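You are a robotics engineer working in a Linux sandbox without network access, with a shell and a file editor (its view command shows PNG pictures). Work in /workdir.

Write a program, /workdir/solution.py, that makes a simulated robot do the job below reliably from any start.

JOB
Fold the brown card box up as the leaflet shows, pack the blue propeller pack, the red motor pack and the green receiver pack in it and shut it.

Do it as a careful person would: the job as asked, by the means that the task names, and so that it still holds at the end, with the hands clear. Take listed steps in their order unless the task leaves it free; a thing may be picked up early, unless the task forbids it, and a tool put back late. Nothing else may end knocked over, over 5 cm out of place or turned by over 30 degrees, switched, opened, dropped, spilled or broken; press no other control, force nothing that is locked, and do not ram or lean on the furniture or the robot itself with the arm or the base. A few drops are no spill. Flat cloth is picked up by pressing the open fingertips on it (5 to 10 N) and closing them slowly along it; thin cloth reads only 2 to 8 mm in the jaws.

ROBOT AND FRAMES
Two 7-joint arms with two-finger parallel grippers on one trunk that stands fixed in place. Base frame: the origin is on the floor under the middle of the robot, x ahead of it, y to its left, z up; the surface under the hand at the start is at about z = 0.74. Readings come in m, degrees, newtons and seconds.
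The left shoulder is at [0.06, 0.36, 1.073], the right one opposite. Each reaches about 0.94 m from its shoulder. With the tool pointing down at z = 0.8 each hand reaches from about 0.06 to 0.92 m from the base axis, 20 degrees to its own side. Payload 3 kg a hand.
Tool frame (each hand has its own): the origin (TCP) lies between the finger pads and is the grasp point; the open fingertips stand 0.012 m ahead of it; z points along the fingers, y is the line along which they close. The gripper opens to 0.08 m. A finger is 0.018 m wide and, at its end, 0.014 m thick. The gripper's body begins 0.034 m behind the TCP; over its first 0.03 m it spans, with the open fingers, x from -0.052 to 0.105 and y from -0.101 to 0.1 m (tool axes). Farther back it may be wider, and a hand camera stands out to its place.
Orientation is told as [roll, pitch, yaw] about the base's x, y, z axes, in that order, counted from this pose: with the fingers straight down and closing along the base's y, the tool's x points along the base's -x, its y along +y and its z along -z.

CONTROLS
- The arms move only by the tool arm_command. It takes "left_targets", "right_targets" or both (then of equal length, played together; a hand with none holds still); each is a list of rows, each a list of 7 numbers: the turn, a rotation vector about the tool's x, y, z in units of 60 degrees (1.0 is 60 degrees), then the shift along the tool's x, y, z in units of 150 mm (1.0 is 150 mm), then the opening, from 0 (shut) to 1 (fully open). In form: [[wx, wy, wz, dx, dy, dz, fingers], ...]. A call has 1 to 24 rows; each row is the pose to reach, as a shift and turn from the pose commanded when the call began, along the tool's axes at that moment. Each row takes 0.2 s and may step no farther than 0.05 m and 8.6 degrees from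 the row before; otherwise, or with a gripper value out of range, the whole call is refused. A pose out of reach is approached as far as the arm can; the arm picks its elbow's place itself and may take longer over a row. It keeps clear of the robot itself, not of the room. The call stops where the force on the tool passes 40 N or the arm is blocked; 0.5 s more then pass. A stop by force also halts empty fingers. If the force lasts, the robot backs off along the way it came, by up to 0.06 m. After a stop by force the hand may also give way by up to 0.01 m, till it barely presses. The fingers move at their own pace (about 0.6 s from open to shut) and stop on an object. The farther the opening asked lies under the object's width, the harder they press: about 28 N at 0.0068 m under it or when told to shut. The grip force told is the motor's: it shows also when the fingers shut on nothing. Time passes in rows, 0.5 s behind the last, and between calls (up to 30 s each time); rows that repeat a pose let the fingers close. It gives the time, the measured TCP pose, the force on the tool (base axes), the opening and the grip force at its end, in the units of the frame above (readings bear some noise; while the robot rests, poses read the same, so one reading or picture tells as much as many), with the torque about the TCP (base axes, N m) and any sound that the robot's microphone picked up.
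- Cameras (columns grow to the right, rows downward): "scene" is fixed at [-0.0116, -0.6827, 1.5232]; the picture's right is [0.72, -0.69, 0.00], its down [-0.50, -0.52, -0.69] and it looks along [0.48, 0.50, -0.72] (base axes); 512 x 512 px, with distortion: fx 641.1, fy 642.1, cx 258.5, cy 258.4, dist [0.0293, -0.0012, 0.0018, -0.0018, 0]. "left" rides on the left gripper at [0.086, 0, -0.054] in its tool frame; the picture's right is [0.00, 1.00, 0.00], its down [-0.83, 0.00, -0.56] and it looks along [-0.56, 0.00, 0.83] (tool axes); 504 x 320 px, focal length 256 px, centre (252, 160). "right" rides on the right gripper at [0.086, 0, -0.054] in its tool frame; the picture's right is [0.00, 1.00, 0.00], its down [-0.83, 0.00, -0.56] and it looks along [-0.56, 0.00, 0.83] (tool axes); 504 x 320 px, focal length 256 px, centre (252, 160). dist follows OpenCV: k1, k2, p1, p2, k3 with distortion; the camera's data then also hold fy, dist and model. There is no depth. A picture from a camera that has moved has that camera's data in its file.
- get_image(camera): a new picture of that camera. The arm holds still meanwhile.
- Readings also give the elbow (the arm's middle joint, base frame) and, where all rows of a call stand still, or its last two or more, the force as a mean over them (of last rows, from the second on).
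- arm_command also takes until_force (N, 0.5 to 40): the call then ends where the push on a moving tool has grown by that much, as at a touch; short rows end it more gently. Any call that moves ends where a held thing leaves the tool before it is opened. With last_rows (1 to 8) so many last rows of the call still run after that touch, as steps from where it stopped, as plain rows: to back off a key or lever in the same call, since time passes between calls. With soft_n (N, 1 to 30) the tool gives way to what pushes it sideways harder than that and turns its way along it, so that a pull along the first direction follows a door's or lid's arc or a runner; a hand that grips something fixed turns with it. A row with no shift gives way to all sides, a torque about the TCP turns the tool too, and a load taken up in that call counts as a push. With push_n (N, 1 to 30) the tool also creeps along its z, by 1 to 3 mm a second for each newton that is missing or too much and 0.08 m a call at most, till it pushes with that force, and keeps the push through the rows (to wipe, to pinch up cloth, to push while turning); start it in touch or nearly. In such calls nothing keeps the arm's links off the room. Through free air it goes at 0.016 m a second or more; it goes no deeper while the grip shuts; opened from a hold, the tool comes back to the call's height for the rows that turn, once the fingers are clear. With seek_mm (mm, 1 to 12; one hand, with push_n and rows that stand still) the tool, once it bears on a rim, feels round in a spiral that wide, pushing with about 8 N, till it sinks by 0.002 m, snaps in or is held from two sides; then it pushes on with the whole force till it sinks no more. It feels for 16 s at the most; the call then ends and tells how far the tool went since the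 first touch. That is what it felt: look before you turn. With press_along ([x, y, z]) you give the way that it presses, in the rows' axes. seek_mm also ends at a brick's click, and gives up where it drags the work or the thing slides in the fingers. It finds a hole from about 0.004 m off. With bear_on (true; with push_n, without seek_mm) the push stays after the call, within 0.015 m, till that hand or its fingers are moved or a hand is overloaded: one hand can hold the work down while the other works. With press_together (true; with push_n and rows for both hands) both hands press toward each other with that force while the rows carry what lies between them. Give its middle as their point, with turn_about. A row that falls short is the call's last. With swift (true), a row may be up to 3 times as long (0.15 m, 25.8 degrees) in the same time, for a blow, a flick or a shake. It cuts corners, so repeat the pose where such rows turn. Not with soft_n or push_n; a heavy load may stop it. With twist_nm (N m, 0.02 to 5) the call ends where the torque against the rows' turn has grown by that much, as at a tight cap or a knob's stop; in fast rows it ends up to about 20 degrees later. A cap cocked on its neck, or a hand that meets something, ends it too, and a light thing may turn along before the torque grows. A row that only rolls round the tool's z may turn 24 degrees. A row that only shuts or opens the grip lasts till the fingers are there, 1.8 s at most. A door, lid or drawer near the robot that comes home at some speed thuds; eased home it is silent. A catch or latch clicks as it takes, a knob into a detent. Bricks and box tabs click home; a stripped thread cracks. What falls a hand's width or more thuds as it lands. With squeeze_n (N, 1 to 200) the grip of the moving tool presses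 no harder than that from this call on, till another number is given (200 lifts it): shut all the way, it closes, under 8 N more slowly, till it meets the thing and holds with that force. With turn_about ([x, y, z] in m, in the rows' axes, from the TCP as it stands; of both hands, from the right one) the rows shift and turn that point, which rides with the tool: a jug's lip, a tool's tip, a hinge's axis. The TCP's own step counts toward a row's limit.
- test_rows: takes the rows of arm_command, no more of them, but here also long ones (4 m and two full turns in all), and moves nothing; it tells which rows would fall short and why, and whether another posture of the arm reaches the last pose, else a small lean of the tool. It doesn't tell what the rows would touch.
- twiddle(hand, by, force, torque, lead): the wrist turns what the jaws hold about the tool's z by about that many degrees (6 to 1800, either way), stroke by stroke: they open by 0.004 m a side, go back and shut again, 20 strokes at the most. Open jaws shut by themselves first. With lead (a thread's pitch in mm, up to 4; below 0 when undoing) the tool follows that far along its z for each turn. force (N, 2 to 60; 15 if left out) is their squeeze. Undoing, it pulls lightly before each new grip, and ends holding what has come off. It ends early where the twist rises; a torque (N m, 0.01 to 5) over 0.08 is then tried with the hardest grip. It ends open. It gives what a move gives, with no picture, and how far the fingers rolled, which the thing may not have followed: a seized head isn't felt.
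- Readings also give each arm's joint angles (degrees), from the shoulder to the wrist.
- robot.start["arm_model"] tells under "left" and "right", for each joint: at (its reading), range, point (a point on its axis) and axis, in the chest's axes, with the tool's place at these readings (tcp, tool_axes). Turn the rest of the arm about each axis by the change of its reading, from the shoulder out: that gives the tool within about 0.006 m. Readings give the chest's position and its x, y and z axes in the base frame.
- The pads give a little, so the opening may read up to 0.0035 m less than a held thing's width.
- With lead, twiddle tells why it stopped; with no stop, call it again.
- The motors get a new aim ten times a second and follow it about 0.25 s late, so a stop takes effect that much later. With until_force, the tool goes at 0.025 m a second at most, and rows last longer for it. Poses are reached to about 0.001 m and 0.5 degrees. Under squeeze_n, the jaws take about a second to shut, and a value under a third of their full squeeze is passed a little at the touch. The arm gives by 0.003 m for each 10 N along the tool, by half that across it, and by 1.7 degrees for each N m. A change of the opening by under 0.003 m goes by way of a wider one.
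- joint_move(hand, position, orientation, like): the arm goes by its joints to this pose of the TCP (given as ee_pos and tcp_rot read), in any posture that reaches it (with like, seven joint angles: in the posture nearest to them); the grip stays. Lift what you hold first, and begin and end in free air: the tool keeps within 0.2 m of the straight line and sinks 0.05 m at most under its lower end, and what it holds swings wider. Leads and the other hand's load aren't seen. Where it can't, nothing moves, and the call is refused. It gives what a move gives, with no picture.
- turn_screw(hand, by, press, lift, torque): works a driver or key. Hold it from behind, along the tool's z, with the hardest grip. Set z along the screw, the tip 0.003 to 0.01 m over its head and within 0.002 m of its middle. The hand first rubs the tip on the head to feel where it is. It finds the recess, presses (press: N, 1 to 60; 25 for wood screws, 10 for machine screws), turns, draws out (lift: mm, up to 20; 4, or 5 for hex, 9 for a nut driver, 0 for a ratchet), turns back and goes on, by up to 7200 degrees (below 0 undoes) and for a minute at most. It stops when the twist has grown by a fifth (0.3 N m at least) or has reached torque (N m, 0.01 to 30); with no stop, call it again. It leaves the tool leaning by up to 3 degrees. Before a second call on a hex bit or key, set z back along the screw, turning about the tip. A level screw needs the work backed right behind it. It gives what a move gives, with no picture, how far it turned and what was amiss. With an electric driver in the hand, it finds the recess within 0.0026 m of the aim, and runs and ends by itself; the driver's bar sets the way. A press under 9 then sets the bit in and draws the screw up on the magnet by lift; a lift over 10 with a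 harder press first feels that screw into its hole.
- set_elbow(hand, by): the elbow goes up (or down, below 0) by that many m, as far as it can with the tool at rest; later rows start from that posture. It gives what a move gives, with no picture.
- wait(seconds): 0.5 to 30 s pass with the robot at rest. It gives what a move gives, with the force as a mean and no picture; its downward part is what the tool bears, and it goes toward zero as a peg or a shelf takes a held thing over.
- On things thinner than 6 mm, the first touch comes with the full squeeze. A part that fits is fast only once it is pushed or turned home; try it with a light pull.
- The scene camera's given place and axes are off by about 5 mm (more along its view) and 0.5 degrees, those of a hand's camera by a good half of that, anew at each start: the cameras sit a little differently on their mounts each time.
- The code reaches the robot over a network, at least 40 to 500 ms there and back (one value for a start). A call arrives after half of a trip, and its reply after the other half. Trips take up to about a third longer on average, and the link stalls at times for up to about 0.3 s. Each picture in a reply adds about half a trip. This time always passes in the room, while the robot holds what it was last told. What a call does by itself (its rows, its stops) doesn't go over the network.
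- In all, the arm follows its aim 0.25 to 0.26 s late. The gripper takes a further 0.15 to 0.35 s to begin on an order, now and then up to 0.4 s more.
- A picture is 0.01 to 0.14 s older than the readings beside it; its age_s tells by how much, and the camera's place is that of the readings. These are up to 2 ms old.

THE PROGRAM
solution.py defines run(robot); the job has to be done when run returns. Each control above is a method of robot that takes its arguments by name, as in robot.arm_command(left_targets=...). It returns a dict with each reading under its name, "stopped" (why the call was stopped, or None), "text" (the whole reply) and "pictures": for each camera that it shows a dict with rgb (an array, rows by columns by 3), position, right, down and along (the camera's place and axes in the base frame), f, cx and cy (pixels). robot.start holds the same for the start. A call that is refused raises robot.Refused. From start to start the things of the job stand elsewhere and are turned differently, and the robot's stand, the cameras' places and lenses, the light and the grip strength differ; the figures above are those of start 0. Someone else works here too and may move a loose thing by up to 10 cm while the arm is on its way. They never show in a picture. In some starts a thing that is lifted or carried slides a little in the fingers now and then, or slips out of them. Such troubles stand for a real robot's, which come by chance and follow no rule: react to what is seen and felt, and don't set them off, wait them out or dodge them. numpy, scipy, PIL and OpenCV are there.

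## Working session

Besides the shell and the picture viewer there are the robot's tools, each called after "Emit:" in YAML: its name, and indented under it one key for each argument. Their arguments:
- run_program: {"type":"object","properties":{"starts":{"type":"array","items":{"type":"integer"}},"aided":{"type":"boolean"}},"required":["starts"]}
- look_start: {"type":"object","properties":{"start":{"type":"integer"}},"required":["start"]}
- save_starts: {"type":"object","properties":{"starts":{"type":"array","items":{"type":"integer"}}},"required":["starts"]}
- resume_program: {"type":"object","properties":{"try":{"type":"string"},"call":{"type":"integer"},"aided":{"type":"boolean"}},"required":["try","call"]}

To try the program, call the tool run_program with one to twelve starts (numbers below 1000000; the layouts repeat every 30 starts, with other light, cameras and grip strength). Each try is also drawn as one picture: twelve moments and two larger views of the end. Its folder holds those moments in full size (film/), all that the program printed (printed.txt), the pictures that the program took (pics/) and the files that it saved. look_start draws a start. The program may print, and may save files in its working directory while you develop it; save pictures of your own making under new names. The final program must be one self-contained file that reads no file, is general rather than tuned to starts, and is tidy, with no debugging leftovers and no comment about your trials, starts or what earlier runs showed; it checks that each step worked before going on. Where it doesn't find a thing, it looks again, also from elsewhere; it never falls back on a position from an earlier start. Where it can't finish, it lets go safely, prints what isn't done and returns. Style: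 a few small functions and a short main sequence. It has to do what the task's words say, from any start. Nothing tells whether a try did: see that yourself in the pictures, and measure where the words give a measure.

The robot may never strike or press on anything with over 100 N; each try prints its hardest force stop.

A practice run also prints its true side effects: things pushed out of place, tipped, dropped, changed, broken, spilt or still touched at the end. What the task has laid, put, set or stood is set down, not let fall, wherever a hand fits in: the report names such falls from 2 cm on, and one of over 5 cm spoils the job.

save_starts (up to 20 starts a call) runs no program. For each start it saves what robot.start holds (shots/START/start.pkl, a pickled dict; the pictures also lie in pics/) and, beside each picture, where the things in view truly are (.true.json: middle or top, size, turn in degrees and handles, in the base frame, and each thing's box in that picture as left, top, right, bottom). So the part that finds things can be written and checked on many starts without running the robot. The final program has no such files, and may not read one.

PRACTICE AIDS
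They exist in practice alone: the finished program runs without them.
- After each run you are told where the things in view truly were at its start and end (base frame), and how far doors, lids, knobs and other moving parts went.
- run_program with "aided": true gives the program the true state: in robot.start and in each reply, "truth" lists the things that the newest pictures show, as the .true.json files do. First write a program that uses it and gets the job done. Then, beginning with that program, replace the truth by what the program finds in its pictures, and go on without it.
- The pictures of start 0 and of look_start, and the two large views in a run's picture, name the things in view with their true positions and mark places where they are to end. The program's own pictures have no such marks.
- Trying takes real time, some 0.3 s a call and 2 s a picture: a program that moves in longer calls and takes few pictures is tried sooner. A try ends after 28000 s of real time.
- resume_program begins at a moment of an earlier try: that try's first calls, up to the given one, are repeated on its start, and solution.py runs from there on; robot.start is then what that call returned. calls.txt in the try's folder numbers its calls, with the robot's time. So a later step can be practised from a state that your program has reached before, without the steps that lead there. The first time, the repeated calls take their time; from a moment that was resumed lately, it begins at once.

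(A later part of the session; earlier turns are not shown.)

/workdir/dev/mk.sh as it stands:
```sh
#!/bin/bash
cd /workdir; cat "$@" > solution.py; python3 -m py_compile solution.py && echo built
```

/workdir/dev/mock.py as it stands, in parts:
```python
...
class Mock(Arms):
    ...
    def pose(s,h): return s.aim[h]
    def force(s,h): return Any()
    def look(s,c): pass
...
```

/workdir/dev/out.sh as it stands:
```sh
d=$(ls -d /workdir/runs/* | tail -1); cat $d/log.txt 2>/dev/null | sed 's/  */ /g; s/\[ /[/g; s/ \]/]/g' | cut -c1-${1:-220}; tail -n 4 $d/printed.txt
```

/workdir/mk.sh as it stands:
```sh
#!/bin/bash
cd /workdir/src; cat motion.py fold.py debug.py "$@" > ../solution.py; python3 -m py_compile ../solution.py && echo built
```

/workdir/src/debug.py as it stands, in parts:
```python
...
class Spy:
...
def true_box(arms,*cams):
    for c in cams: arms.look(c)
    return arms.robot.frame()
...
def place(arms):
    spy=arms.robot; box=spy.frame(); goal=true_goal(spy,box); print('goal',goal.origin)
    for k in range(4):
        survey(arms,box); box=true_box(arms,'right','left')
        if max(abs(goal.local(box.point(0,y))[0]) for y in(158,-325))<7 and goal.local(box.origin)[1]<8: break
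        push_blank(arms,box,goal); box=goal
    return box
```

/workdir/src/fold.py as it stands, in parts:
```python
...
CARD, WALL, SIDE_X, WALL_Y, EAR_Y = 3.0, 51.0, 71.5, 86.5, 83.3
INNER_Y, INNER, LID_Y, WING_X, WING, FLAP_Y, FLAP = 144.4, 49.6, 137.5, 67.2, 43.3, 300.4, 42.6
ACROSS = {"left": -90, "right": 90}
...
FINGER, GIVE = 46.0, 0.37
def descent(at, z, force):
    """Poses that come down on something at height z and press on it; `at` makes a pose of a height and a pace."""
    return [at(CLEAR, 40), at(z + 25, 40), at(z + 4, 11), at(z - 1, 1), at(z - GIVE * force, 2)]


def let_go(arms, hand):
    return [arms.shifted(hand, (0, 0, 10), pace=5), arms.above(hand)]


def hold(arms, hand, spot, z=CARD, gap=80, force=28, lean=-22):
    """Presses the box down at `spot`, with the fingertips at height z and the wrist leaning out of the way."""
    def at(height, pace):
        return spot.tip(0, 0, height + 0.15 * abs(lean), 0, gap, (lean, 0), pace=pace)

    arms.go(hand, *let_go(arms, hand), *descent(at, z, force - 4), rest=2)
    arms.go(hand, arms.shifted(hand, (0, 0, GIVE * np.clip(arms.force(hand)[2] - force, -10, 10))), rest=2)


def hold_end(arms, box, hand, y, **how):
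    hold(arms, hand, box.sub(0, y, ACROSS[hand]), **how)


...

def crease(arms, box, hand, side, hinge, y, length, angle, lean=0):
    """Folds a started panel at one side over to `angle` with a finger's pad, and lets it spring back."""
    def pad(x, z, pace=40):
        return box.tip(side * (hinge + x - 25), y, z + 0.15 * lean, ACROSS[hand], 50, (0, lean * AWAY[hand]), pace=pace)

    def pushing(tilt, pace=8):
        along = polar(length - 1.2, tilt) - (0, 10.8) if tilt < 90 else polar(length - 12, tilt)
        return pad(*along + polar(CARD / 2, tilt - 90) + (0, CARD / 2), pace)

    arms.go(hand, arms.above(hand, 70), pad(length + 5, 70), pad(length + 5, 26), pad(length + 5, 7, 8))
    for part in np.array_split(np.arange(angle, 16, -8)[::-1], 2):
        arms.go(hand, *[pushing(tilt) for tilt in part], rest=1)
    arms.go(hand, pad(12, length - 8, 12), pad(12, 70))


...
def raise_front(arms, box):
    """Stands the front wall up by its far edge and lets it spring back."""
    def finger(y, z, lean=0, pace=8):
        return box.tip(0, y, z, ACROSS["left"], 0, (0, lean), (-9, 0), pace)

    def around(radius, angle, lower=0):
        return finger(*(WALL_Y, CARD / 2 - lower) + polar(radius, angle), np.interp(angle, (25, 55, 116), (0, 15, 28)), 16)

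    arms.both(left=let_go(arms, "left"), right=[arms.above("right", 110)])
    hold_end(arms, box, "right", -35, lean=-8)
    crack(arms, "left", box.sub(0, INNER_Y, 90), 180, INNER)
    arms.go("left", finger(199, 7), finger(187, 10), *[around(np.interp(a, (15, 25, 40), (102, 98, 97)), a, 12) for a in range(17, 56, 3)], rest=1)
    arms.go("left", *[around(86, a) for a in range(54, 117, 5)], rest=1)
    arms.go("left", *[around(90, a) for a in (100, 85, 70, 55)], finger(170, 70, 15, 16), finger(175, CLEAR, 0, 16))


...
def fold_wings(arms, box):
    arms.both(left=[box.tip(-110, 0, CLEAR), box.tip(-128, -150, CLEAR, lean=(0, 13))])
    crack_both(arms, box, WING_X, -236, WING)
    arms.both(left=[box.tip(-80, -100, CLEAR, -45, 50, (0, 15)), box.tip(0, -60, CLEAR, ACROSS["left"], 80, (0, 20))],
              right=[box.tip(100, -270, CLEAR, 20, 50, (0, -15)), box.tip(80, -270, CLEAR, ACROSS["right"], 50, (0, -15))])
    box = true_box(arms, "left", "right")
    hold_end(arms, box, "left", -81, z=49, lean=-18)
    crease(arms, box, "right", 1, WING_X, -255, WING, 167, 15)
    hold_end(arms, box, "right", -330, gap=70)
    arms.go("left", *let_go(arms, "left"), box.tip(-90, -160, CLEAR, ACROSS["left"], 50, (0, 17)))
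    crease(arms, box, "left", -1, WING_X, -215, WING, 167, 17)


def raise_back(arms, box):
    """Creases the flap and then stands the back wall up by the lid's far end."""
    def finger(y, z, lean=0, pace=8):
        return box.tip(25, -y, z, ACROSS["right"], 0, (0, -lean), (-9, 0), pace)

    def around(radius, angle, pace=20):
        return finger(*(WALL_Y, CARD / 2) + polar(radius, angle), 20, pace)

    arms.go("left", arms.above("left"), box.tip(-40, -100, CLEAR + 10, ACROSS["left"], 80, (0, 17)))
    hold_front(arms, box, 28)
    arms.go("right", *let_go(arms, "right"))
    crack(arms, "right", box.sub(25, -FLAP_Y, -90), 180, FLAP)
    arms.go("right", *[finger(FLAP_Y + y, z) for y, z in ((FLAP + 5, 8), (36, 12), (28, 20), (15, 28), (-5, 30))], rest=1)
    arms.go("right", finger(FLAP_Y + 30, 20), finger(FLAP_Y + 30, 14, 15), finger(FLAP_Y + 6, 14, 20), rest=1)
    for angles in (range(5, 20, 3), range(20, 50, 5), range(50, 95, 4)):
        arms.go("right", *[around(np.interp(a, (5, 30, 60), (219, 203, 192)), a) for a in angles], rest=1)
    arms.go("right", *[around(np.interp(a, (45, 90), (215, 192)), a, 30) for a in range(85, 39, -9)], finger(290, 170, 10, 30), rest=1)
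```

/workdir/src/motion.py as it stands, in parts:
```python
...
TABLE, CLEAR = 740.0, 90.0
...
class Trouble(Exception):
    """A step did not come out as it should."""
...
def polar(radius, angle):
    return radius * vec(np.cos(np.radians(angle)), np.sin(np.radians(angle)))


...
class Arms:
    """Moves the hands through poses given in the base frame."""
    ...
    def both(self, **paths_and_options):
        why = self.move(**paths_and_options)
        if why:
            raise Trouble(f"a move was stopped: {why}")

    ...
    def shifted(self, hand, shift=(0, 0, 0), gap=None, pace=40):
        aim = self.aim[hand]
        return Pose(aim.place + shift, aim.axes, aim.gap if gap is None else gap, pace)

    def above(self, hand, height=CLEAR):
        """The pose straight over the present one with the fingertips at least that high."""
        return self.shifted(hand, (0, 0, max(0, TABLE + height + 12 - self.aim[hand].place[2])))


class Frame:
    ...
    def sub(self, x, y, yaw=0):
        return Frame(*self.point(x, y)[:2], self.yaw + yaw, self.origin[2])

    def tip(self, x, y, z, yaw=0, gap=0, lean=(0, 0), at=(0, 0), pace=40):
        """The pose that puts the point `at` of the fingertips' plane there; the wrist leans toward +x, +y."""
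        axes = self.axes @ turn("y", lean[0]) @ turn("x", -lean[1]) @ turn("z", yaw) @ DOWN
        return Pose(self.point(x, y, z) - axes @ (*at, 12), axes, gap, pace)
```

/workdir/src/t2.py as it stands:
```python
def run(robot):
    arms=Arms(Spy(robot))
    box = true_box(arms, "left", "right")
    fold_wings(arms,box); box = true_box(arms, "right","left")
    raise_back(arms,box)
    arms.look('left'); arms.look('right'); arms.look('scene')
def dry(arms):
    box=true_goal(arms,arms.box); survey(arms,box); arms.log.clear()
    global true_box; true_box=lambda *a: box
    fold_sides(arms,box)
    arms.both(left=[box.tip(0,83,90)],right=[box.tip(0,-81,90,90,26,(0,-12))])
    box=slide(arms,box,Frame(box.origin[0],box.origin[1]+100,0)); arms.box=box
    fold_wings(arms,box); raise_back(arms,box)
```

Emit:
resume_program:
  try: "069_start5"
  call: 92
  aided: true

```text
start 5: the program ran to its end; ended at 309 s after 37 calls; force stops 0; side effects: none; picture: runs/072_start5/film.png
truly, at the start (base frame, m): brown card box middle [0.473, -0.14, 0.741], turned 179.0 degrees; blue propeller pack middle [0.391, 0.129, 0.749], turned -26.0 degrees; brown card box inside top [0.473, -0.141, 0.743], turned 179.0 degrees; red motor pack middle [0.551, 0.09, 0.75], turned -56.0 degrees; green receiver pack middle [0.579, 0.172, 0.748], turned -29.0 degrees; box leaflet middle [0.699, -0.17, 0.873], turned -90.0 degrees; brown card box left side middle [0.57, -0.14, 0.741], turned to -0.0 degrees (shut 90.0, open 0.0); brown card box left back ear middle [0.569, -0.252, 0.741], turned to 0.0 degrees (shut 90.0, open 0.0); brown card box back wall middle [0.472, -0.252, 0.741], turned to -0.0 degrees (shut 90.0, open 0.0); brown card box left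 front ear middle [0.571, -0.028, 0.741], turned to -0.0 degrees (shut 90.0, open 0.0); brown card box left lid wing middle [0.558, -0.363, 0.741], turned to 0.0 degrees (shut 90.0, open 0.0); brown card box front wall middle [0.474, -0.027, 0.741], turned to -0.0 degrees (shut 90.0, open 0.0); brown card box lid middle [0.471, -0.359, 0.741], turned to 0.0 degrees (shut 90.0, open 0.0); brown card box right side middle [0.376, -0.139, 0.741], turned to -0.0 degrees (shut 90.0, open 0.0); brown card box right back ear middle [0.375, -0.25, 0.741], turned to 0.0 degrees (shut 90.0, open 0.0); brown card box wall top middle [0.474, 0.002, 0.741], turned to -0.0 degrees (shut 90.0, open 0.0)
truly, at the end (base frame, m): brown card box middle [0.424, -0.042, 0.741], turned -180.0 degrees; blue propeller pack middle [0.391, 0.129, 0.749], turned -26.0 degrees; brown card box inside top [0.424, -0.043, 0.743], turned -180.0 degrees; red motor pack middle [0.551, 0.09, 0.75], turned -56.0 degrees; green receiver pack middle [0.579, 0.172, 0.748], turned -29.0 degrees; brown card box right lid wing middle [0.337, -0.264, 0.742], turned to -0.0 degrees (shut 90.0, open 0.0); brown card box lid middle [0.424, -0.261, 0.742], turned to -0.0 degrees (shut 90.0, open 0.0); brown card box left lid wing middle [0.511, -0.264, 0.742], turned to 0.2 degrees (shut 90.0, open 0.0); brown card box lid flap middle [0.424, -0.363, 0.742], turned to 0.0 degrees (shut 90.0, open 0.0); brown card box right back ear middle [0.381, -0.123, 0.767], turned to 93.3 degrees (shut 90.0, open 0.0); brown card box back wall middle [0.424, -0.154, 0.742], turned to 0.0 degrees (shut 90.0, open 0.0); brown card box left back ear middle [0.467, -0.123, 0.767], turned to 93.1 degrees (shut 90.0, open 0.0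); brown card box right side middle [0.353, -0.042, 0.767], turned to 90.0 degrees (shut 90.0, open 0.0); box leaflet middle [0.699, -0.17, 0.873], turned -90.0 degrees; brown card box left side middle [0.495, -0.042, 0.767], turned to 90.3 degrees (shut 90.0, open 0.0); brown card box wall top middle [0.424, 0.042, 0.793], turned to 78.7 degrees (shut 90.0, open 0.0)
truly, parts that move: brown card box left side turns from 90 (shut) to 0 (open) degrees: -0 at the start, -0 to 90.6 on the way, 90.3 at the end; brown card box left back ear turns from 90 (shut) to 0 (open) degrees: 0 at the start, 0 to 93.1 on the way, 93.1 at the end; brown card box back wall turns from 90 (shut) to 0 (open) degrees: -0 at the start, -0.1 to -0 on the way, 0 at the end; brown card box left front ear turns from 90 (shut) to 0 (open) degrees: -0 at the start, -0 to -0 on the way, -0 at the end; brown card box left lid wing turns from 90 (shut) to 0 (open) degrees: 0 at the start, 0 to 3.6 on the way, 0.2 at the end; brown card box front wall turns from 90 (shut) to 0 (open) degrees: -0 at the start, -0 to 89.6 on the way, 89.6 at the end; brown card box lid turns from 90 (shut) to 0 (open) degrees: 0 at the start, 0 to 0.1 on the way, -0 at the end; brown card box right side turns from 90 (shut) to 0 (open) degrees: -0 at the start, -0 to 90.3 on the way, 90 at the end
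```

```bash
cd /workdir; bash dev/out.sh 220 | sed 's/rfe=9. rs=9. ls=9. rbe=9. lbe=9.//'
```

```text
[1] true_box:422 look left wt=79 iw=100 fw=90 
[2] true_box:422 look right wt=79 iw=100 fw=90 
frame [420.4 -39.6 740.] 0.3
[3] run:467 L[-128.6 -153.1 89.7] g0.2/24 F[1 0 1] b[0 0 0]-0  
[4] hold:163 L[-34.1 -210.9 5.9] g80.1/0 F[-2 7 17] b[1 -1 0]-0 iw=100 rs=90 ls=91 rbe=93 lbe=93 
[5] hold:164 L[-34.2 -210.9 5.8] g80.1/1 F[-1 9 23] b[1 -1 0]-0 iw=100 rs=90 ls=91 rbe=93 lbe=93 
[6] run:470 lF[-1 8 23] R[120.8 -260.6 89.9] g0.3/27 F[0 0 0] b[1 -1 0]-0 iw=100 rs=90 ls=91 rbe=93 lbe=93 
[7] run:470 look right iw=100 rs=90 ls=91 rbe=93 lbe=93
[8] crack:452 lF[-1 9 23] R[127.9 -261.1 6.2] g0.3/26 F[0 0 0] b[1 -1 0]-0 iw=100 rs=90 ls=90 rbe=93 lbe=93 
[9] crack:453 lF[-1 8 23] R[119.5 -262.3 3.] g0.3/26 F[4 0 0] b[1 -1 0]-0 iw=100 rs=90 ls=90 rbe=93 lbe=93 
[10] crack:459 lF[-1 8 23] R[119.4 -262.2 3.1] g0.3/26 F[8 -1 1] b[1 -1 0]-0 iw=100 rs=90 ls=90 rbe=93 lbe=93 
[11] crack:459 lF[-2 8 22] R[118.9 -262.2 2.4] g0.3/27 F[10 -1 2] b[1 -2 0]-0 iw=100 rs=90 ls=90 rbe=93 lbe=93 
[12] crack:461 lF[-2 8 23] R[118.4 -261.9 5.2] g0.3/26 F[8 -2 0] b[1 -2 0]-0 iw=100 llw=4 rs=90 ls=90 rbe=93 lbe=93 
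[13] crack:461 lF[-2 7 22] R[114.1 -261.4 9.9] g0.3/26 F[3 0 0] b[1 -2 0]-0 iw=100 rs=90 ls=90 rbe=93 lbe=93 
[14] crack:461 lF[-2 7 22] R[113. -261.5 14.8] g0.3/27 F[0 0 0] b[1 -2 0]-0 iw=100 rs=90 ls=90 rbe=93 lbe=93 
[15] crack:461 lF[-2 7 22] R[110.5 -261. 19.5] g0.3/26 F[0 0 0] b[1 -2 0]-0 iw=100 rs=90 ls=90 rbe=93 lbe=93 
[16] crack:461 lF[-2 7 22] R[107.2 -261.7 24.6] g0.3/26 F[0 0 0] b[1 -2 0]-0 iw=100 rs=90 ls=90 rbe=93 lbe=93 
[17] crack:461 lF[-2 5 22] R[103.2 -261.5 28.9] g0.3/26 F[0 0 0] b[1 -2 0]-0 iw=100 rs=90 ls=90 rbe=93 lbe=93 
[18] crack:461 lF[-2 5 22] R[99. -261.6 32.2] g0.3/26 F[0 0 0] b[1 -2 0]-0 iw=100 rs=90 ls=90 rbe=93 lbe=93 
[19] crack:462 lF[-2 5 22] R[128. -261.6 8.3] g0.3/27 F[0 0 0] b[1 -2 0]-0 iw=100 rs=90 ls=90 rbe=93 lbe=93 
[20] run:472 L[-117.5 -220. 91.1] g0.0/26 F[0 0 1] R[128.3 -263. 89.3] g0.3/26 F[0 0 1] b[1 -2 0]-0  
[21] hold:163 R[34.6 -259.7 6.5] g80.0/0 F[-8 -1 25] b[1 -2 0]-0  
[22] hold:164 R[34.6 -259.7 6.5] g80.0/0 F[-8 -1 25] b[1 -2 0]-0  
[23] run:473 look left wt=79 rs=90 ls=90 rbe=93 lbe=93
[24] crack:452 L[-127.8 -211.6 4.5] g0.0/27 F[0 0 0] rF[-8 -1 25] b[1 -2 0]-0 wt=79 rs=90 ls=90 rbe=93 lbe=93 
[25] crack:453 L[-118.8 -211. 0.5] g0.0/26 F[-2 0 0] rF[-8 -1 25] b[1 -2 0]-0 wt=79 rs=90 ls=90 rbe=93 lbe=93 
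[26] crack:459 L[-117.8 -210.8 0.3] g0.0/26 F[-5 0 0] rF[-6 -3 26] b[2 -2 0]-0 wt=79 rs=90 ls=90 rbe=93 lbe=93 
[27] crack:459 L[-116.6 -210.7 1.1] g0.0/27 F[-7 1 0] rF[-4 -3 26] b[3 -2 0]-0 wt=79 rs=90 ls=90 rbe=93 lbe=93 
[28] crack:459 L[-116.2 -210.9 0.7] g0.0/27 F[-9 2 0] rF[-3 -2 25] b[3 -2 0]-0 wt=79 rs=90 ls=90 rbe=93 lbe=93 
[29] crack:461 L[-115.2 -210.6 3.7] g0.0/26 F[-8 0 -1] rF[-1 -3 25] b[4 -2 0]-0 wt=79 rs=90 ls=90 rbe=93 lbe=93 rlw=5 
[30] crack:461 L[-114.3 -210.9 9.9] g0.0/27 F[-9 1 -2] rF[0 -2 25] b[5 -1 0]-0 wt=79 rs=90 ls=90 rbe=93 lbe=93 rlw=11 
[31] crack:461 L[-109.2 -210.9 16.9] g0.0/26 F[0 0 0] rF[0 -2 24] b[5 -1 0]-0 wt=79 rs=90 ls=90 rbe=93 lbe=93 
[32] crack:461 L[-106.4 -210.7 21.6] g0.0/26 F[0 0 0] rF[0 -2 24] b[5 -1 0]-0 wt=79 rs=90 ls=90 rbe=93 lbe=93 
[33] crack:461 L[-103.1 -210.7 26.4] g0.0/27 F[0 0 0] rF[0 -2 25] b[5 -1 0]-0 wt=79 rs=90 ls=90 rbe=93 lbe=93 
[34] crack:461 L[-99.6 -211. 30.8] g0.0/26 F[0 0 0] rF[0 -2 25] b[5 -1 0]-0 wt=79 rs=90 ls=90 rbe=93 lbe=93 
[35] crack:461 L[-95.5 -211.4 34.6] g0.0/26 F[0 0 0] rF[0 -2 25] b[5 -1 0]-0 wt=79 rs=90 ls=90 rbe=93 lbe=93 
[36] crack:462 L[-127.7 -211.6 10.3] g0.0/27 F[0 0 0] rF[0 -2 25] b[5 -1 0]-0 wt=79 rs=90 ls=90 rbe=93 lbe=93 
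[37] run:475 L[-127.9 -209.2 89.4] g0.0/26 F[0 1 0] R[34.6 -261.2 91.1] g80.0/0 F[-1 -1 0] b[4 -2 0]-0 wt=79 rs=90 ls=90 rbe=93 lbe=93 
```

```bash
cd /workdir; cat > src/t4.py <<'E'
def crack(arms, hand, hinge, yaw, length, angle=50, force=17):
    def finger(x, z, pace=40):
        return hinge.tip(x, 0, z + 0.6 - drop, yaw, 0, (min(12, z / 3), 0), (polar(9, yaw)[0], 0), pace)

    def go(*steps):
        arms.go(hand, *[finger(*step) for step in steps], rest=2)
        return arms.force(hand) @ hinge.axes

    depth, drop = -4, 0
    felt = go((length + 8, CLEAR), (length + 8, 20), (length + 8, 4, 8), (length + 8, 0, 1.3), (length - depth, 0, 1.5))[0]
    while felt < force:
        depth += 2 if felt < 2 else np.clip((force + 1.5 - felt) / 2.8, 0.7, 3)
        drop += np.clip(arms.pose(hand).place[2] - TABLE - 12.6, -1, 2)
        if depth > 18:
            raise Trouble("the card's edge was not felt")
        felt = go((length - depth, 0, 1.3))[0]
    for part in np.array_split(np.linspace(3, angle, 14),7):
        borne = go(*[polar(length, tilt) - (depth - np.interp(tilt, (20, 50), (0, felt / 3.5 - 2)), 0) for tilt in part])
    drop=0
    go(*[polar(length, tilt) - (0, 2) for tilt in np.linspace(angle, 15, 7)], (length + 8, 10, 5))
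    return np.linalg.norm(borne) > 2.5
def run(robot):
    arms=Arms(Spy(robot))
    box = true_box(arms, "left", "right")
    arms.both(left=[box.tip(-110, 0, CLEAR), box.tip(-128, -150, CLEAR, lean=(0, 13))])
    x,y,length=WING_X, -236, WING
    hold(arms, "left", box.sub(-35, y + 25),lean=-20,force=31)
    arms.go('right',box.tip(120,-260,90)); arms.look('right')
    crack(arms, "right", box.sub(x, y - 20), 0, length)
    arms.both(left=[*let_go(arms, "left"), box.tip(-x - length - 8, y + 15, CLEAR)], right=[arms.above("right")])
    hold(arms, "right", box.sub(35, y - 25), lean=25,force=31); arms.look('left')
    crack(arms, "left", box.sub(-x, y + 20, 180), 180, length)
    arms.both(left=[arms.above("left")], right=let_go(arms, "right"))
E
./mk.sh t4.py
```

```text
built
```

Emit:
resume_program:
  try: "069_start5"
  call: 92
  aided: true

```text
start 5: the program ran to its end; ended at 324 s after 46 calls; force stops 0; side effects: none; picture: runs/073_start5/film.png
truly, at the start (base frame, m): brown card box middle [0.473, -0.14, 0.741], turned 179.0 degrees; blue propeller pack middle [0.391, 0.129, 0.749], turned -26.0 degrees; brown card box inside top [0.473, -0.141, 0.743], turned 179.0 degrees; red motor pack middle [0.551, 0.09, 0.75], turned -56.0 degrees; green receiver pack middle [0.579, 0.172, 0.748], turned -29.0 degrees; box leaflet middle [0.699, -0.17, 0.873], turned -90.0 degrees; brown card box left side middle [0.57, -0.14, 0.741], turned to -0.0 degrees (shut 90.0, open 0.0); brown card box left back ear middle [0.569, -0.252, 0.741], turned to 0.0 degrees (shut 90.0, open 0.0); brown card box back wall middle [0.472, -0.252, 0.741], turned to -0.0 degrees (shut 90.0, open 0.0); brown card box left front ear middle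 [0.571, -0.028, 0.741], turned to -0.0 degrees (shut 90.0, open 0.0); brown card box left lid wing middle [0.558, -0.363, 0.741], turned to 0.0 degrees (shut 90.0, open 0.0); brown card box front wall middle [0.474, -0.027, 0.741], turned to -0.0 degrees (shut 90.0, open 0.0); brown card box lid middle [0.471, -0.359, 0.741], turned to 0.0 degrees (shut 90.0, open 0.0); brown card box right side middle [0.376, -0.139, 0.741], turned to -0.0 degrees (shut 90.0, open 0.0); brown card box right back ear middle [0.375, -0.25, 0.741], turned to 0.0 degrees (shut 90.0, open 0.0); brown card box wall top middle [0.474, 0.002, 0.741], turned to -0.0 degrees (shut 90.0, open 0.0)
truly, at the end (base frame, m): brown card box middle [0.425, -0.043, 0.741], turned 179.0 degrees; blue propeller pack middle [0.391, 0.129, 0.749], turned -26.0 degrees; brown card box inside top [0.425, -0.044, 0.743], turned 179.0 degrees; red motor pack middle [0.551, 0.09, 0.75], turned -56.0 degrees; green receiver pack middle [0.579, 0.172, 0.748], turned -29.0 degrees; brown card box right lid wing middle [0.337, -0.264, 0.75], turned to 25.3 degrees (shut 90.0, open 0.0); brown card box lid middle [0.422, -0.262, 0.742], turned to -0.0 degrees (shut 90.0, open 0.0); brown card box left lid wing middle [0.509, -0.266, 0.743], turned to 4.9 degrees (shut 90.0, open 0.0); brown card box lid flap middle [0.421, -0.364, 0.742], turned to 0.1 degrees (shut 90.0, open 0.0); brown card box right back ear middle [0.381, -0.124, 0.767], turned to 93.3 degrees (shut 90.0, open 0.0); brown card box back wall middle [0.423, -0.155, 0.742], turned to 0.0 degrees (shut 90.0, open 0.0); brown card box left back ear middle [0.467, -0.125, 0.767], turned to 93.1 degrees (shut 90.0, open 0.0); brown card box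 right side middle [0.353, -0.042, 0.767], turned to 90.0 degrees (shut 90.0, open 0.0); box leaflet middle [0.699, -0.17, 0.873], turned -90.0 degrees; brown card box left side middle [0.496, -0.044, 0.767], turned to 90.3 degrees (shut 90.0, open 0.0); brown card box wall top middle [0.426, 0.041, 0.793], turned to 78.6 degrees (shut 90.0, open 0.0)
truly, parts that move: brown card box left side turns from 90 (shut) to 0 (open) degrees: -0 at the start, -0 to 90.6 on the way, 90.3 at the end; brown card box left back ear turns from 90 (shut) to 0 (open) degrees: 0 at the start, 0 to 93.1 on the way, 93.1 at the end; brown card box back wall turns from 90 (shut) to 0 (open) degrees: -0 at the start, -0.1 to -0 on the way, 0 at the end; brown card box left front ear turns from 90 (shut) to 0 (open) degrees: -0 at the start, -0 to -0 on the way, -0 at the end; brown card box left lid wing turns from 90 (shut) to 0 (open) degrees: 0 at the start, 0 to 17.4 on the way, 4.9 at the end; brown card box front wall turns from 90 (shut) to 0 (open) degrees: -0 at the start, -0 to 89.6 on the way, 89.6 at the end; brown card box lid turns from 90 (shut) to 0 (open) degrees: 0 at the start, 0 to 0.1 on the way, -0 at the end; brown card box right side turns from 90 (shut) to 0 (open) degrees: -0 at the start, -0 to 90.3 on the way, 90 at the end
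```

```bash
cd /workdir; bash dev/out.sh 220 | sed -E 's/ (rfe|rs|ls|rbe|lbe)=9.//g'
```

```text
[1] true_box:422 look left wt=79 iw=100 fw=90
[2] true_box:422 look right wt=79 iw=100 fw=90
frame [420.4 -39.6 740.] 0.3
[3] run:467 L[-128.6 -152.9 89.2] g0.2/24 F[1 0 1] b[0 0 0]-0 
[4] hold:163 L[-34.3 -211.1 5.9] g80.2/0 F[-2 6 17] b[1 -1 0]-0 iw=100 
[5] hold:164 L[-34.3 -211.1 5.8] g80.2/1 F[-3 9 25] b[1 -1 0]-0 iw=100 
[6] run:470 lF[-3 9 25] R[120.5 -260.1 90.1] g0.3/27 F[0 0 -1] b[1 -1 0]-0 iw=100 
[7] run:470 look right iw=100
[8] crack:452 lF[-3 9 24] R[124.1 -256.8 1.1] g0.3/26 F[0 0 0] b[1 -1 0]-0 iw=100 
[9] crack:458 lF[-2 8 24] R[122.3 -257. 0.5] g0.3/27 F[0 0 0] b[1 -1 0]-0 iw=100 
[10] crack:458 lF[-2 8 25] R[120.1 -256.9 1.1] g0.3/26 F[0 0 0] b[1 -1 0]-0 iw=100 
[11] crack:458 lF[-3 8 25] R[119.8 -257. 1.1] g0.3/27 F[3 0 0] b[1 -1 0]-0 iw=100 
[12] crack:458 lF[-2 8 24] R[119.6 -257.1 1.1] g0.3/27 F[9 -2 1] b[1 -1 0]-0 iw=100 
[13] crack:458 lF[-4 7 25] R[117.6 -258.7 1.2] g0.3/27 F[13 -4 0] b[1 -2 0]-0 iw=100 
[14] crack:458 lF[-5 8 25] R[117.3 -258.6 1.] g0.3/26 F[16 -6 1] b[0 -2 0]-0 iw=100 
[15] crack:458 lF[-6 8 25] R[116.8 -258.8 1.3] g0.3/26 F[17 -5 0] b[0 -2 0]-0 iw=100 
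[16] crack:458 lF[-6 8 25] R[116.7 -258.8 1.3] g0.3/26 F[17 -6 3] b[0 -2 0]-0 iw=100 
[17] crack:460 lF[-8 9 25] R[115.2 -259.2 4.8] g0.3/27 F[18 -5 0] b[-1 -2 0]-0 iw=100 llw=5 
[18] crack:460 lF[-8 9 25] R[114.1 -258.6 9.5] g0.3/26 F[16 -4 -1] b[-1 -3 0]-0 iw=100 llw=11 
[19] crack:460 lF[-8 9 25] R[112.5 -258.5 14.6] g0.3/27 F[16 -3 1] b[-1 -3 0]-0 iw=100 llw=17 
[20] crack:460 lF[-8 7 25] R[104. -256.9 16.6] g0.3/27 F[1 0 0] b[-1 -3 0]-0 iw=100 llw=5 
[21] crack:460 lF[-7 7 24] R[101.6 -257.4 21.] g0.3/27 F[0 0 0] b[-1 -3 0]-0 iw=100 llw=5 
[22] crack:460 lF[-7 7 24] R[99.8 -257.2 25.4] g0.3/26 F[0 0 0] b[-1 -3 0]-0 iw=100 llw=5 
[23] crack:460 lF[-7 7 24] R[95.5 -256.6 28.5] g0.3/27 F[0 0 0] b[-1 -3 0]-0 iw=100 llw=5 
[24] crack:462 lF[-7 6 24] R[127.3 -256.5 11.3] g0.3/26 F[0 0 0] b[-1 -3 0]-0 iw=100 llw=5 
[25] run:472 L[-117.8 -220.5 91.6] g0.2/26 F[0 -1 0] R[129.5 -255.5 90.6] g0.3/26 F[0 -1 0] b[0 -2 0]-0 llw=5 
[26] hold:163 R[34. -261.5 6.5] g79.8/0 F[-8 0 30] b[0 -3 0]-0 llw=5 
[27] hold:164 R[34. -261.5 6.5] g79.8/0 F[-8 -1 31] b[0 -3 0]-0 llw=5 
[28] run:473 look left wt=79 llw=5
[29] crack:452 L[-125.8 -214.9 0.5] g0.2/27 F[-1 -1 1] rF[-8 -1 30] b[0 -3 0]-0 wt=79 llw=5 
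[30] crack:458 L[-123.7 -215.5 0.4] g0.2/26 F[-2 1 3] rF[-8 -1 30] b[0 -3 0]-0 wt=79 llw=5 
[31] crack:458 L[-121.3 -215.2 0.4] g0.2/26 F[-2 1 2] rF[-7 0 30] b[0 -3 0]-0 wt=79 llw=5 
[32] crack:458 L[-120.3 -214.8 0.5] g0.2/26 F[-8 1 2] rF[-6 0 30] b[1 -2 0]-0 wt=79 llw=5 
[33] crack:458 L[-119.3 -214.9 0.3] g0.2/27 F[-11 2 2] rF[-4 0 29] b[2 -3 0]-0 wt=79 llw=5 
[34] crack:458 L[-118.1 -215.4 0.4] g0.2/26 F[-14 5 4] rF[-1 -1 27] b[3 -3 0]-0 wt=79 llw=5 
[35] crack:458 L[-117.6 -215.4 0.5] g0.2/27 F[-15 3 3] rF[0 -1 27] b[3 -3 0]-0 wt=79 llw=5 
[36] crack:458 L[-117.1 -215.2 0.3] g0.2/27 F[-16 4 4] rF[2 -1 26] b[4 -3 0]-0 wt=79 llw=5 
[37] crack:458 L[-116.9 -215.2 0.3] g0.2/26 F[-17 3 4] rF[2 -1 26] b[5 -3 0]-0 wt=79 llw=5 
[38] crack:460 L[-114.9 -214.6 3.4] g0.2/26 F[-14 3 -1] rF[5 -1 25] b[7 -3 0]-1 wt=79 llw=5 rlw=5 
[39] crack:460 L[-114.1 -214.4 8.5] g0.2/27 F[-15 2 -2] rF[6 -1 24] b[8 -3 0]-1 wt=79 llw=5 rlw=12 
[40] crack:460 L[-112.9 -214.6 12.8] g0.2/26 F[-14 3 -1] rF[6 -1 24] b[8 -3 0]-1 wt=79 llw=5 rlw=18 
[41] crack:460 L[-110.3 -215.2 18.8] g0.2/27 F[-13 4 0] rF[6 -1 24] b[8 -3 0]-1 wt=79 llw=5 rlw=27 
[42] crack:460 L[-106.4 -215.9 24.] g0.2/27 F[-11 2 2] rF[7 -1 25] b[8 -3 0]-1 wt=79 llw=5 rlw=37 
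[43] crack:460 L[-102.2 -215.8 28.9] g0.2/26 F[-7 -1 1] rF[6 -1 25] b[8 -3 0]-1 wt=79 llw=5 rlw=46 
[44] crack:460 L[-97.6 -215.9 32.8] g0.2/27 F[-5 -1 0] rF[6 -1 25] b[8 -3 0]-1 wt=79 llw=5 rlw=55 
[45] crack:462 L[-128.8 -215. 9.3] g0.2/27 F[0 0 0] rF[5 -1 25] b[8 -3 0]-1 wt=79 llw=5 rlw=25 
[46] run:475 L[-126. -215.9 88.5] g0.2/26 F[0 0 0] R[31.4 -263.9 91.2] g79.8/0 F[0 0 -1] b[5 -3 0]-1 wt=79 llw=5 rlw=25 
```

```bash
cd /workdir; python3 - <<'E'
s=open('src/fold.py').read()
a=s.index('def hold(arms'); b=s.index('def hold_end')
s=s[:a]+'''def hold(arms, hand, spot, z=CARD, gap=80, force=28, lean=-22):
    """Presses the box down at `spot`, with the fingertips at height z and the wrist leaning out of the way."""
    def at(height, pace):
        return spot.tip(0, 0, height + 0.15 * abs(lean), 0, gap, (lean, 0), pace=pace)

    arms.go(hand, *let_go(arms, hand), *descent(at, z, force - 4), rest=2)
    for _ in range(3):
        if abs(excess := arms.force(hand)[2] - force) > 2:
            arms.go(hand, arms.shifted(hand, (0, 0, GIVE * np.clip(excess, -10, 10))), rest=2)


'''+s[b:]
a=s.index('def crack(arms'); b=s.index('def crease')
s=s[:a]+'''def crack(arms, hand, hinge, yaw, length, force=16):
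    """Starts a fold: the shut fingers slide up to the free edge, push it toward its crease and lift it by friction."""
    def finger(x, z, pace=40):
        return hinge.tip(x, 0, z + low, yaw, 0, (np.clip(z / 2 - 6, 0, 12), 0), (polar(9, yaw)[0], 0), pace)

    def go(*steps):
        arms.go(hand, *[finger(*step) for step in steps], rest=2)
        return arms.force(hand) @ hinge.axes

    depth, low = -5, 0.5
    push, _, bearing = go((length + 8, CLEAR), (length + 8, 20), (length + 8, 4, 8), (length + 8, 0, 1.3), (length - depth, 0, 1.5))
    while push < force:
        depth, low = depth + 1.5, low + np.clip(GIVE * (bearing - 3), -1.2, 1.2)
        if depth > 18:
            raise Trouble("the card's edge was not felt")
        push, _, bearing = go((length - depth, 0, 1.5))
    borne = go(*[polar(length, tilt) - (depth - np.interp(tilt, (20, 50), (0, push / 3.5 - 2)), 0) for tilt in np.linspace(3, 50, 14)])
    low = 0.5
    go(*[polar(length, tilt) - (0, 2) for tilt in np.linspace(50, 15, 7)], (length + 8, 10, 5))
    return np.linalg.norm(borne) > 2.5


def crack_both(arms, box, x, y, length):
    """Starts two opposite folds in turn, while the other hand pins the card in line with the push."""
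    hold(arms, "left", box.sub(-35, y + 25), force=30, lean=-20)
    crack(arms, "right", box.sub(x, y - 20), 0, length)
    arms.both(left=[*let_go(arms, "left"), box.tip(-x - length - 8, y + 20, CLEAR)], right=[arms.above("right")])
    hold(arms, "right", box.sub(35, y - 25), force=30, lean=25)
    crack(arms, "left", box.sub(-x, y + 20, 180), 180, length)
    arms.both(left=[arms.above("left")], right=let_go(arms, "right"))


'''+s[b:]
open('src/fold.py','w').write(s)
E
./mk.sh t2.py
```

```text
built
```

Emit:
resume_program:
  try: "069_start5"
  call: 92
  aided: true

```text
start 5: the program ran to its end; ended at 422 s after 83 calls; force stops 0; side effects: spares box roll is still touched; picture: runs/074_start5/film.png
truly, at the start (base frame, m): brown card box middle [0.473, -0.14, 0.741], turned 179.0 degrees; blue propeller pack middle [0.391, 0.129, 0.749], turned -26.0 degrees; brown card box inside top [0.473, -0.141, 0.743], turned 179.0 degrees; red motor pack middle [0.551, 0.09, 0.75], turned -56.0 degrees; green receiver pack middle [0.579, 0.172, 0.748], turned -29.0 degrees; box leaflet middle [0.699, -0.17, 0.873], turned -90.0 degrees; brown card box left side middle [0.57, -0.14, 0.741], turned to -0.0 degrees (shut 90.0, open 0.0); brown card box left back ear middle [0.569, -0.252, 0.741], turned to 0.0 degrees (shut 90.0, open 0.0); brown card box back wall middle [0.472, -0.252, 0.741], turned to -0.0 degrees (shut 90.0, open 0.0); brown card box left front ear middle [0.571, -0.028, 0.741], turned to -0.0 degrees (shut 90.0, open 0.0); brown card box left lid wing middle [0.558, -0.363, 0.741], turned to 0.0 degrees (shut 90.0, open 0.0); brown card box front wall middle [0.474, -0.027, 0.741], turned to -0.0 degrees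 (shut 90.0, open 0.0); brown card box lid middle [0.471, -0.359, 0.741], turned to 0.0 degrees (shut 90.0, open 0.0); brown card box right side middle [0.376, -0.139, 0.741], turned to -0.0 degrees (shut 90.0, open 0.0); brown card box right back ear middle [0.375, -0.25, 0.741], turned to 0.0 degrees (shut 90.0, open 0.0); brown card box wall top middle [0.474, 0.002, 0.741], turned to -0.0 degrees (shut 90.0, open 0.0)
truly, at the end (base frame, m): brown card box middle [0.431, -0.041, 0.741], turned 178.0 degrees; blue propeller pack middle [0.391, 0.129, 0.749], turned -26.0 degrees; red motor pack middle [0.551, 0.09, 0.75], turned -56.0 degrees; green receiver pack middle [0.579, 0.172, 0.748], turned -29.0 degrees; brown card box wall top middle [0.434, 0.041, 0.793], turned to 81.2 degrees (shut 90.0, open 0.0); brown card box inner wall middle [0.434, 0.038, 0.768], turned to 97.9 degrees (shut 90.0, open 0.0); brown card box front wall middle [0.434, 0.045, 0.767], turned to 90.6 degrees (shut 90.0, open 0.0); brown card box left side middle [0.502, -0.044, 0.767], turned to 91.0 degrees (shut 90.0, open 0.0); brown card box right side middle [0.36, -0.038, 0.767], turned to 91.1 degrees (shut 90.0, open 0.0); brown card box left back ear middle [0.47, -0.124, 0.766], turned to 93.2 degrees (shut 90.0, open 0.0); brown card box right back ear middle [0.385, -0.121, 0.766], turned to 93.4 degrees (shut 90.0, open 0.0); brown card box lid flap middle [0.417, -0.361, 0.747], turned to -19.0 degrees (shut 90.0, open 0.0); brown card box left lid wing middle [0.491, -0.265, 0.768], turned to 81.3 degrees (shut 90.0, open 0.0); brown card box lid middle [0.421, -0.26, 0.748], turned to 2.1 degrees (shut 90.0, open 0.0); brown card box right lid wing middle [0.353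, -0.259, 0.768], turned to 85.9 degrees (shut 90.0, open 0.0); brown card box back wall middle [0.426, -0.153, 0.742], turned to 1.4 degrees (shut 90.0, open 0.0)
truly, parts that move: brown card box left side turns from 90 (shut) to 0 (open) degrees: -0 at the start, -0 to 91.3 on the way, 91 at the end; brown card box left back ear turns from 90 (shut) to 0 (open) degrees: 0 at the start, 0 to 93.3 on the way, 93.2 at the end; brown card box back wall turns from 90 (shut) to 0 (open) degrees: -0 at the start, -0.1 to 8.5 on the way, 1.4 at the end; brown card box left front ear turns from 90 (shut) to 0 (open) degrees: -0 at the start, -0 to -0 on the way, -0 at the end; brown card box left lid wing turns from 90 (shut) to 0 (open) degrees: 0 at the start, 0 to 156.7 on the way, 81.3 at the end; brown card box front wall turns from 90 (shut) to 0 (open) degrees: -0 at the start, -0 to 90.6 on the way, 90.6 at the end; brown card box lid turns from 90 (shut) to 0 (open) degrees: 0 at the start, -0.5 to 8 on the way, 2.1 at the end; brown card box right side turns from 90 (shut) to 0 (open) degrees: -0 at the start, -0 to 91.5 on the way, 91.1 at the end
```

```bash
cd /workdir; bash dev/out.sh 220 | sed -E 's/ (rfe|lfe|rs|ls|rbe|lbe|fw|iw|wt)=(79|9.|10.|89)//g'
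```

```text
[1] true_box:424 look left
[2] true_box:424 look right
frame [420.4 -39.6 740.] 0.3
[3] fold_wings:346 L[-128.6 -153.1 89.7] g0.2/24 F[1 0 1] b[0 0 0]-0 
[4] hold:163 L[-34.1 -211. 5.9] g80.1/0 F[-1 5 17] b[1 -1 0]-0 
[5] hold:166 L[-34.1 -211. 5.8] g80.1/0 F[-3 9 25] b[1 -1 0]-0 
[6] hold:166 L[-34.1 -211.1 5.7] g80.1/1 F[-2 12 29] b[1 -1 0]-0 
[7] crack:200 lF[-2 11 29] R[125.5 -256.1 1.8] g0.3/27 F[0 0 0] b[1 -1 0]-0 
[8] crack:205 lF[-2 11 29] R[124. -256.3 0.2] g0.3/26 F[0 0 1] b[1 -1 0]-0 
[9] crack:205 lF[-1 11 28] R[122.5 -256.5 0.4] g0.3/27 F[1 0 2] b[1 -1 0]-0 
[10] crack:205 lF[-1 10 28] R[121.2 -256.6 0.2] g0.3/26 F[2 0 2] b[1 -1 0]-0 
[11] crack:205 lF[-2 10 28] R[121.2 -256.6 0.2] g0.3/26 F[3 0 4] b[1 -1 0]-0 
[12] crack:205 lF[-2 10 28] R[119.6 -256.9 0.3] g0.3/26 F[3 1 3] b[1 -1 0]-0 
[13] crack:205 lF[-1 10 28] R[119.6 -256.9 0.3] g0.3/26 F[6 -1 3] b[1 -1 0]-0 
[14] crack:205 lF[-2 10 29] R[119.1 -257.3 0.5] g0.3/27 F[12 -2 1] b[1 -2 0]-0 
[15] crack:205 lF[-3 9 28] R[118.1 -258.2 0.4] g0.3/27 F[14 -4 1] b[1 -2 0]-0 
[16] crack:205 lF[-4 9 28] R[118. -258.3 0.4] g0.3/26 F[16 -4 2] b[0 -2 0]-0 
[17] crack:206 lF[-5 8 28] R[102.4 -257.2 32.] g0.3/27 F[10 -2 5] b[0 -3 0]-0 llw=47 
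[18] crack:208 lF[-5 8 28] R[128.4 -256.8 11.2] g0.3/27 F[0 0 0] b[0 -3 0]-0 llw=20 
[19] crack_both:216 L[-117.9 -214.3 90.7] g0.0/26 F[0 0 0] R[127.8 -258. 89.6] g0.3/27 F[1 -1 0] b[0 -3 0]-0 llw=20 
[20] hold:163 R[35.4 -259.8 6.5] g79.8/0 F[-10 -2 26] b[0 -2 0]-0 llw=20 
[21] hold:166 R[35.5 -259.8 6.4] g79.8/0 F[-12 -5 32] b[0 -2 0]-0 llw=20 
[22] hold:166 R[35.5 -259.8 6.4] g79.8/0 F[-8 -4 28] b[0 -2 0]-0 llw=20 
[23] crack:200 L[-125.5 -215.8 0.4] g0.0/26 F[0 0 0] rF[-8 -4 28] b[0 -2 0]-0 llw=20 
[24] crack:205 L[-124.9 -216.3 0.3] g0.0/27 F[-2 0 4] rF[-8 -4 28] b[0 -2 0]-0 llw=20 
[25] crack:205 L[-123. -216.2 0.1] g0.0/27 F[-2 1 2] rF[-8 -4 28] b[0 -2 0]-0 llw=20 
[26] crack:205 L[-121.1 -216.4 0.2] g0.0/27 F[-3 2 5] rF[-7 -4 28] b[0 -2 0]-0 llw=20 
[27] crack:205 L[-120.1 -216.2 0.2] g0.0/26 F[-4 1 3] rF[-7 -4 27] b[0 -2 0]-0 llw=20 
[28] crack:205 L[-120. -216.2 0.2] g0.0/27 F[-6 4 4] rF[-7 -4 28] b[0 -2 0]-0 llw=20 
[29] crack:205 L[-120. -216.3 0.2] g0.0/27 F[-7 2 2] rF[-7 -3 27] b[0 -2 0]-0 llw=20 
[30] crack:205 L[-119.1 -215.8 0.3] g0.0/26 F[-9 1 2] rF[-5 -3 27] b[1 -2 0]-0 llw=20 
[31] crack:205 L[-118.7 -215.8 0.3] g0.0/27 F[-12 3 5] rF[-3 -3 26] b[1 -2 0]-0 llw=20 
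[32] crack:205 L[-118. -216.1 0.4] g0.0/27 F[-13 5 4] rF[-2 -2 25] b[2 -2 0]-0 llw=20 
[33] crack:205 L[-116.9 -216. 0.5] g0.0/26 F[-13 3 2] rF[1 -2 24] b[3 -2 0]-0 llw=20 
[34] crack:205 L[-116.4 -216. 0.5] g0.0/26 F[-16 4 4] rF[1 -2 24] b[3 -2 0]-0 llw=20 
[35] crack:205 L[-115.2 -215.9 0.5] g0.0/27 F[-15 3 2] rF[4 -2 23] b[5 -2 0]-0 llw=20 
[36] crack:205 L[-114.9 -216. 0.5] g0.0/27 F[-18 5 5] rF[5 -2 22] b[5 -2 0]-0 llw=20 
[37] crack:206 L[-95.6 -216.9 32.1] g0.0/26 F[-6 -2 0] rF[8 -2 21] b[9 -2 0]-0 llw=20 rlw=55 
[38] crack:208 L[-128.3 -216.5 10.6] g0.0/26 F[0 0 0] rF[7 -2 22] b[9 -2 0]-0 llw=20 rlw=25 
[39] crack_both:219 L[-130. -217.8 89.5] g0.0/26 F[1 0 1] R[35. -259.4 91.1] g79.8/0 F[0 0 0] b[5 -2 0]-1 llw=20 rlw=25 
[40] fold_wings:348 L[2. -58.6 89.8] g79.8/0 F[0 0 0] R[79.9 -268.4 90.7] g53.9/0 F[-1 0 0] b[5 -2 0]-1 llw=20 
[41] true_box:424 look left llw=20 rlw=25
[42] true_box:424 look right llw=20
frame [424.9 -41.6 740.] -0.5
[43] hold:163 L[0.5 -81.5 50.5] g79.4/0 F[-1 1 15] b[0 0 0]-1 llw=20 
[44] hold:166 L[0.6 -82.1 50.3] g79.0/0 F[-1 0 21] b[0 0 0]-1 llw=20 
[45] hold:166 L[0.7 -82.4 49.9] g78.4/0 F[-2 2 28] b[0 0 0]-1 llw=20 
[46] crease:231 lF[-3 3 28] R[89.5 -256.1 10.1] g49.9/0 F[0 0 0] b[0 0 0]-1 llw=20 
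[47] crease:233 lF[-2 2 28] R[42.5 -256.5 35.9] g50.4/2 F[3 -1 1] b[1 0 0]-2 llw=85 rlw=25 
[48] crease:233 lF[-2 2 27] R[13.2 -255.8 15.1] g50.1/1 F[1 -1 6] b[2 0 0]-2 llw=157 rlw=25 
[49] crease:234 lF[-2 2 27] R[53.6 -256.6 72.7] g50.2/0 F[-1 0 1] b[2 0 0]-2 llw=81 rlw=25 
[50] hold:163 lF[0 0 26] R[-0.3 -330.6 5.9] g69.8/0 F[-5 5 26] b[2 -1 0]-2 llw=81 rlw=25 
[51] hold:166 lF[0 0 26] R[-0.2 -330.6 5.8] g69.8/0 F[-5 5 29] b[2 -1 0]-2 llw=81 rlw=25 
[52] fold_wings:354 L[-89.9 -158.9 89.9] g50.0/0 F[0 0 0] rF[-5 6 29] b[2 -1 0]-2 llw=81 rlw=25 
[53] crease:231 L[-91.6 -213.8 9.7] g50.0/0 F[0 0 -1] rF[-5 3 30] b[2 -1 0]-2 llw=81 rlw=25 
[54] crease:233 L[-43.6 -214.6 34.7] g50.4/2 F[-4 0 0] rF[-5 3 29] b[4 -1 0]-2 llw=81 rlw=93 
[55] crease:233 L[-12.9 -214.5 13.8] g50.4/1 F[-3 -1 3] rF[-5 3 29] b[5 -1 0]-2 llw=81 rlw=165 
[56] crease:234 L[-55.1 -214.7 72.2] g49.7/0 F[0 1 0] rF[-4 4 27] b[5 -1 0]-2 llw=81 rlw=86 
[57] true_box:424 look right llw=81 rlw=86
[58] true_box:424 look left llw=81 rlw=86
frame [429.6 -42.7 740.] -2.3
[59] raise_back:366 L[-41. -100.3 100.8] g80.1/0 F[0 0 0] rF[-7 1 30] b[0 0 0]0 llw=81 rlw=86 
[60] hold:163 L[-0.1 76.2 57.1] g80.2/0 F[-3 3 22] rF[-2 4 29] b[-1 0 0]0 llw=81 rlw=86 
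[61] hold:166 L[-0.1 76.1 57.] g80.2/0 F[-4 3 31] rF[-2 4 28] b[-1 0 0]0 llw=81 rlw=86 
[62] hold:166 L[-0. 76.1 57.] g80.2/0 F[-3 3 26] rF[-2 4 28] b[-1 0 0]0 llw=81 rlw=86 
[63] raise_back:368 lF[-4 3 26] R[6.4 -328.4 91.1] g69.8/0 F[0 0 0] b[0 0 0]0 llw=81 rlw=86 
[64] crack:200 lF[-4 3 26] R[25.5 -357.8 0.8] g10.1/0 F[0 0 1] b[0 0 0]0 llw=81 rlw=86 
[65] crack:205 lF[-3 3 26] R[25.9 -356. 0.4] g0.1/20 F[-1 -1 2] b[0 0 0]0 llw=81 rlw=86 
[66] crack:205 lF[-3 3 26] R[25.8 -354.9 0.2] g0.1/20 F[-1 -2 2] b[0 0 0]0 llw=81 rlw=86 
[67] crack:205 lF[-3 3 26] R[26.2 -353. 0.2] g0.1/20 F[-1 -1 3] b[0 0 0]0 llw=81 rlw=86 
[68] crack:205 lF[-3 3 26] R[26.2 -352.9 0.3] g0.1/20 F[-2 -5 3] b[0 -1 0]0 llw=81 rlw=86 
[69] crack:205 lF[-3 3 26] R[26.2 -352.9 0.3] g0.1/20 F[0 -8 3] b[0 0 0]0 llw=81 rlw=86 
[70] crack:205 lF[-3 3 26] R[26.4 -352.8 0.2] g0.1/19 F[-1 -11 3] b[0 0 0]0 llw=81 rlw=86 
[71] crack:205 lF[-3 4 26] R[26.3 -352.5 0.3] g0.1/20 F[1 -16 3] b[0 0 0]0 llw=81 rlw=86 
[72] crack:205 lF[-3 5 26] R[26.5 -352.2 0.3] g0.1/20 F[0 -19 5] b[0 0 0]0 llw=81 rlw=86 
[73] crack:206 lF[-2 9 27] R[26.4 -335.3 29.5] g0.1/20 F[1 -4 0] b[0 3 0]0 wt=81 llw=81 l=8 lf=-49 rlw=86 bw=8 
[74] crack:208 lF[-2 9 27] R[26.4 -360.4 11.4] g0.1/20 F[0 0 0] b[1 3 0]0 wt=81 llw=81 l=2 lf=-20 rlw=86 bw=2 
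[75] raise_back:370 lF[-2 9 26] R[25.8 -305.4 29.9] g0.1/20 F[0 -1 1] b[1 3 0]0 wt=81 llw=81 l=2 lf=-20 rlw=86 bw=2 
[76] raise_back:371 lF[-1 8 27] R[24.3 -315.3 10.5] g0.1/20 F[1 -1 2] b[1 3 0]0 wt=81 llw=81 l=2 lf=-19 rlw=86 bw=1 
[77] raise_back:373 lF[-2 6 26] R[25. -297.6 59.6] g0.1/20 F[-1 -1 0] b[1 3 0]0 wt=81 llw=81 l=2 lf=-19 rlw=86 bw=1 
[78] raise_back:373 lF[-1 6 26] R[25.3 -236.1 137.2] g0.1/20 F[1 0 0] b[1 2 0]0 wt=81 llw=81 l=2 lf=-19 rlw=86 bw=1 
[79] raise_back:373 lF[-1 6 26] R[25.7 -81.6 187.5] g0.1/20 F[0 0 0] b[1 2 0]0 wt=81 llw=81 l=2 rlw=86 bw=1 
[80] raise_back:374 lF[-1 5 26] R[25.5 -299.9 167.8] g0.1/20 F[0 1 0] b[1 2 0]0 wt=81 llw=81 l=2 lf=-19 rlw=86 bw=1 
[81] run:450 look left wt=81 llw=81 l=2 lf=-19 rlw=86
[82] run:450 look right wt=81 llw=81 l=2 lf=-19 rlw=86
[83] run:450 look scene wt=81 llw=81 l=2 lf=-19 rlw=86 bw=1
```

```bash
cd /workdir; python3 - <<'E'
s=open('src/fold.py').read()
s=s.replace('180, INNER)','180, INNER, 8)').replace('180, FLAP)','180, FLAP, 8)').replace('WING, 167,','WING, 177,')
open('src/fold.py','w').write(s)
E
cat > src/t4.py <<'E'
def run(robot):
    arms=Arms(Spy(robot))
    box = true_box(arms, "left", "right")
    hold_end(arms, box, "left", -81, z=49, lean=-18)
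    crease(arms, box, "right", 1, WING_X, -255, WING, 177, 15)
    hold_end(arms, box, "right", -330, gap=70)
    arms.go("left", *let_go(arms, "left"), box.tip(-90, -160, CLEAR, ACROSS["left"], 50, (0, 17)))
    crease(arms, box, "left", -1, WING_X, -215, WING, 177, 17)
    box = true_box(arms, "right","left")
    raise_back(arms,box)
    arms.look('left'); arms.look('right'); arms.look('scene')
E
./mk.sh t4.py; cat > dev/o.sh <<'E'
bash /workdir/dev/out.sh ${1:-220} | sed -E 's/ (rfe|lfe|rs|ls|rbe|lbe|fw)=(88|89|9[0-4])//g; s/ wt=(79|8[01])//; s/ iw=(98|99|100)//'
E
```

```text
built
```

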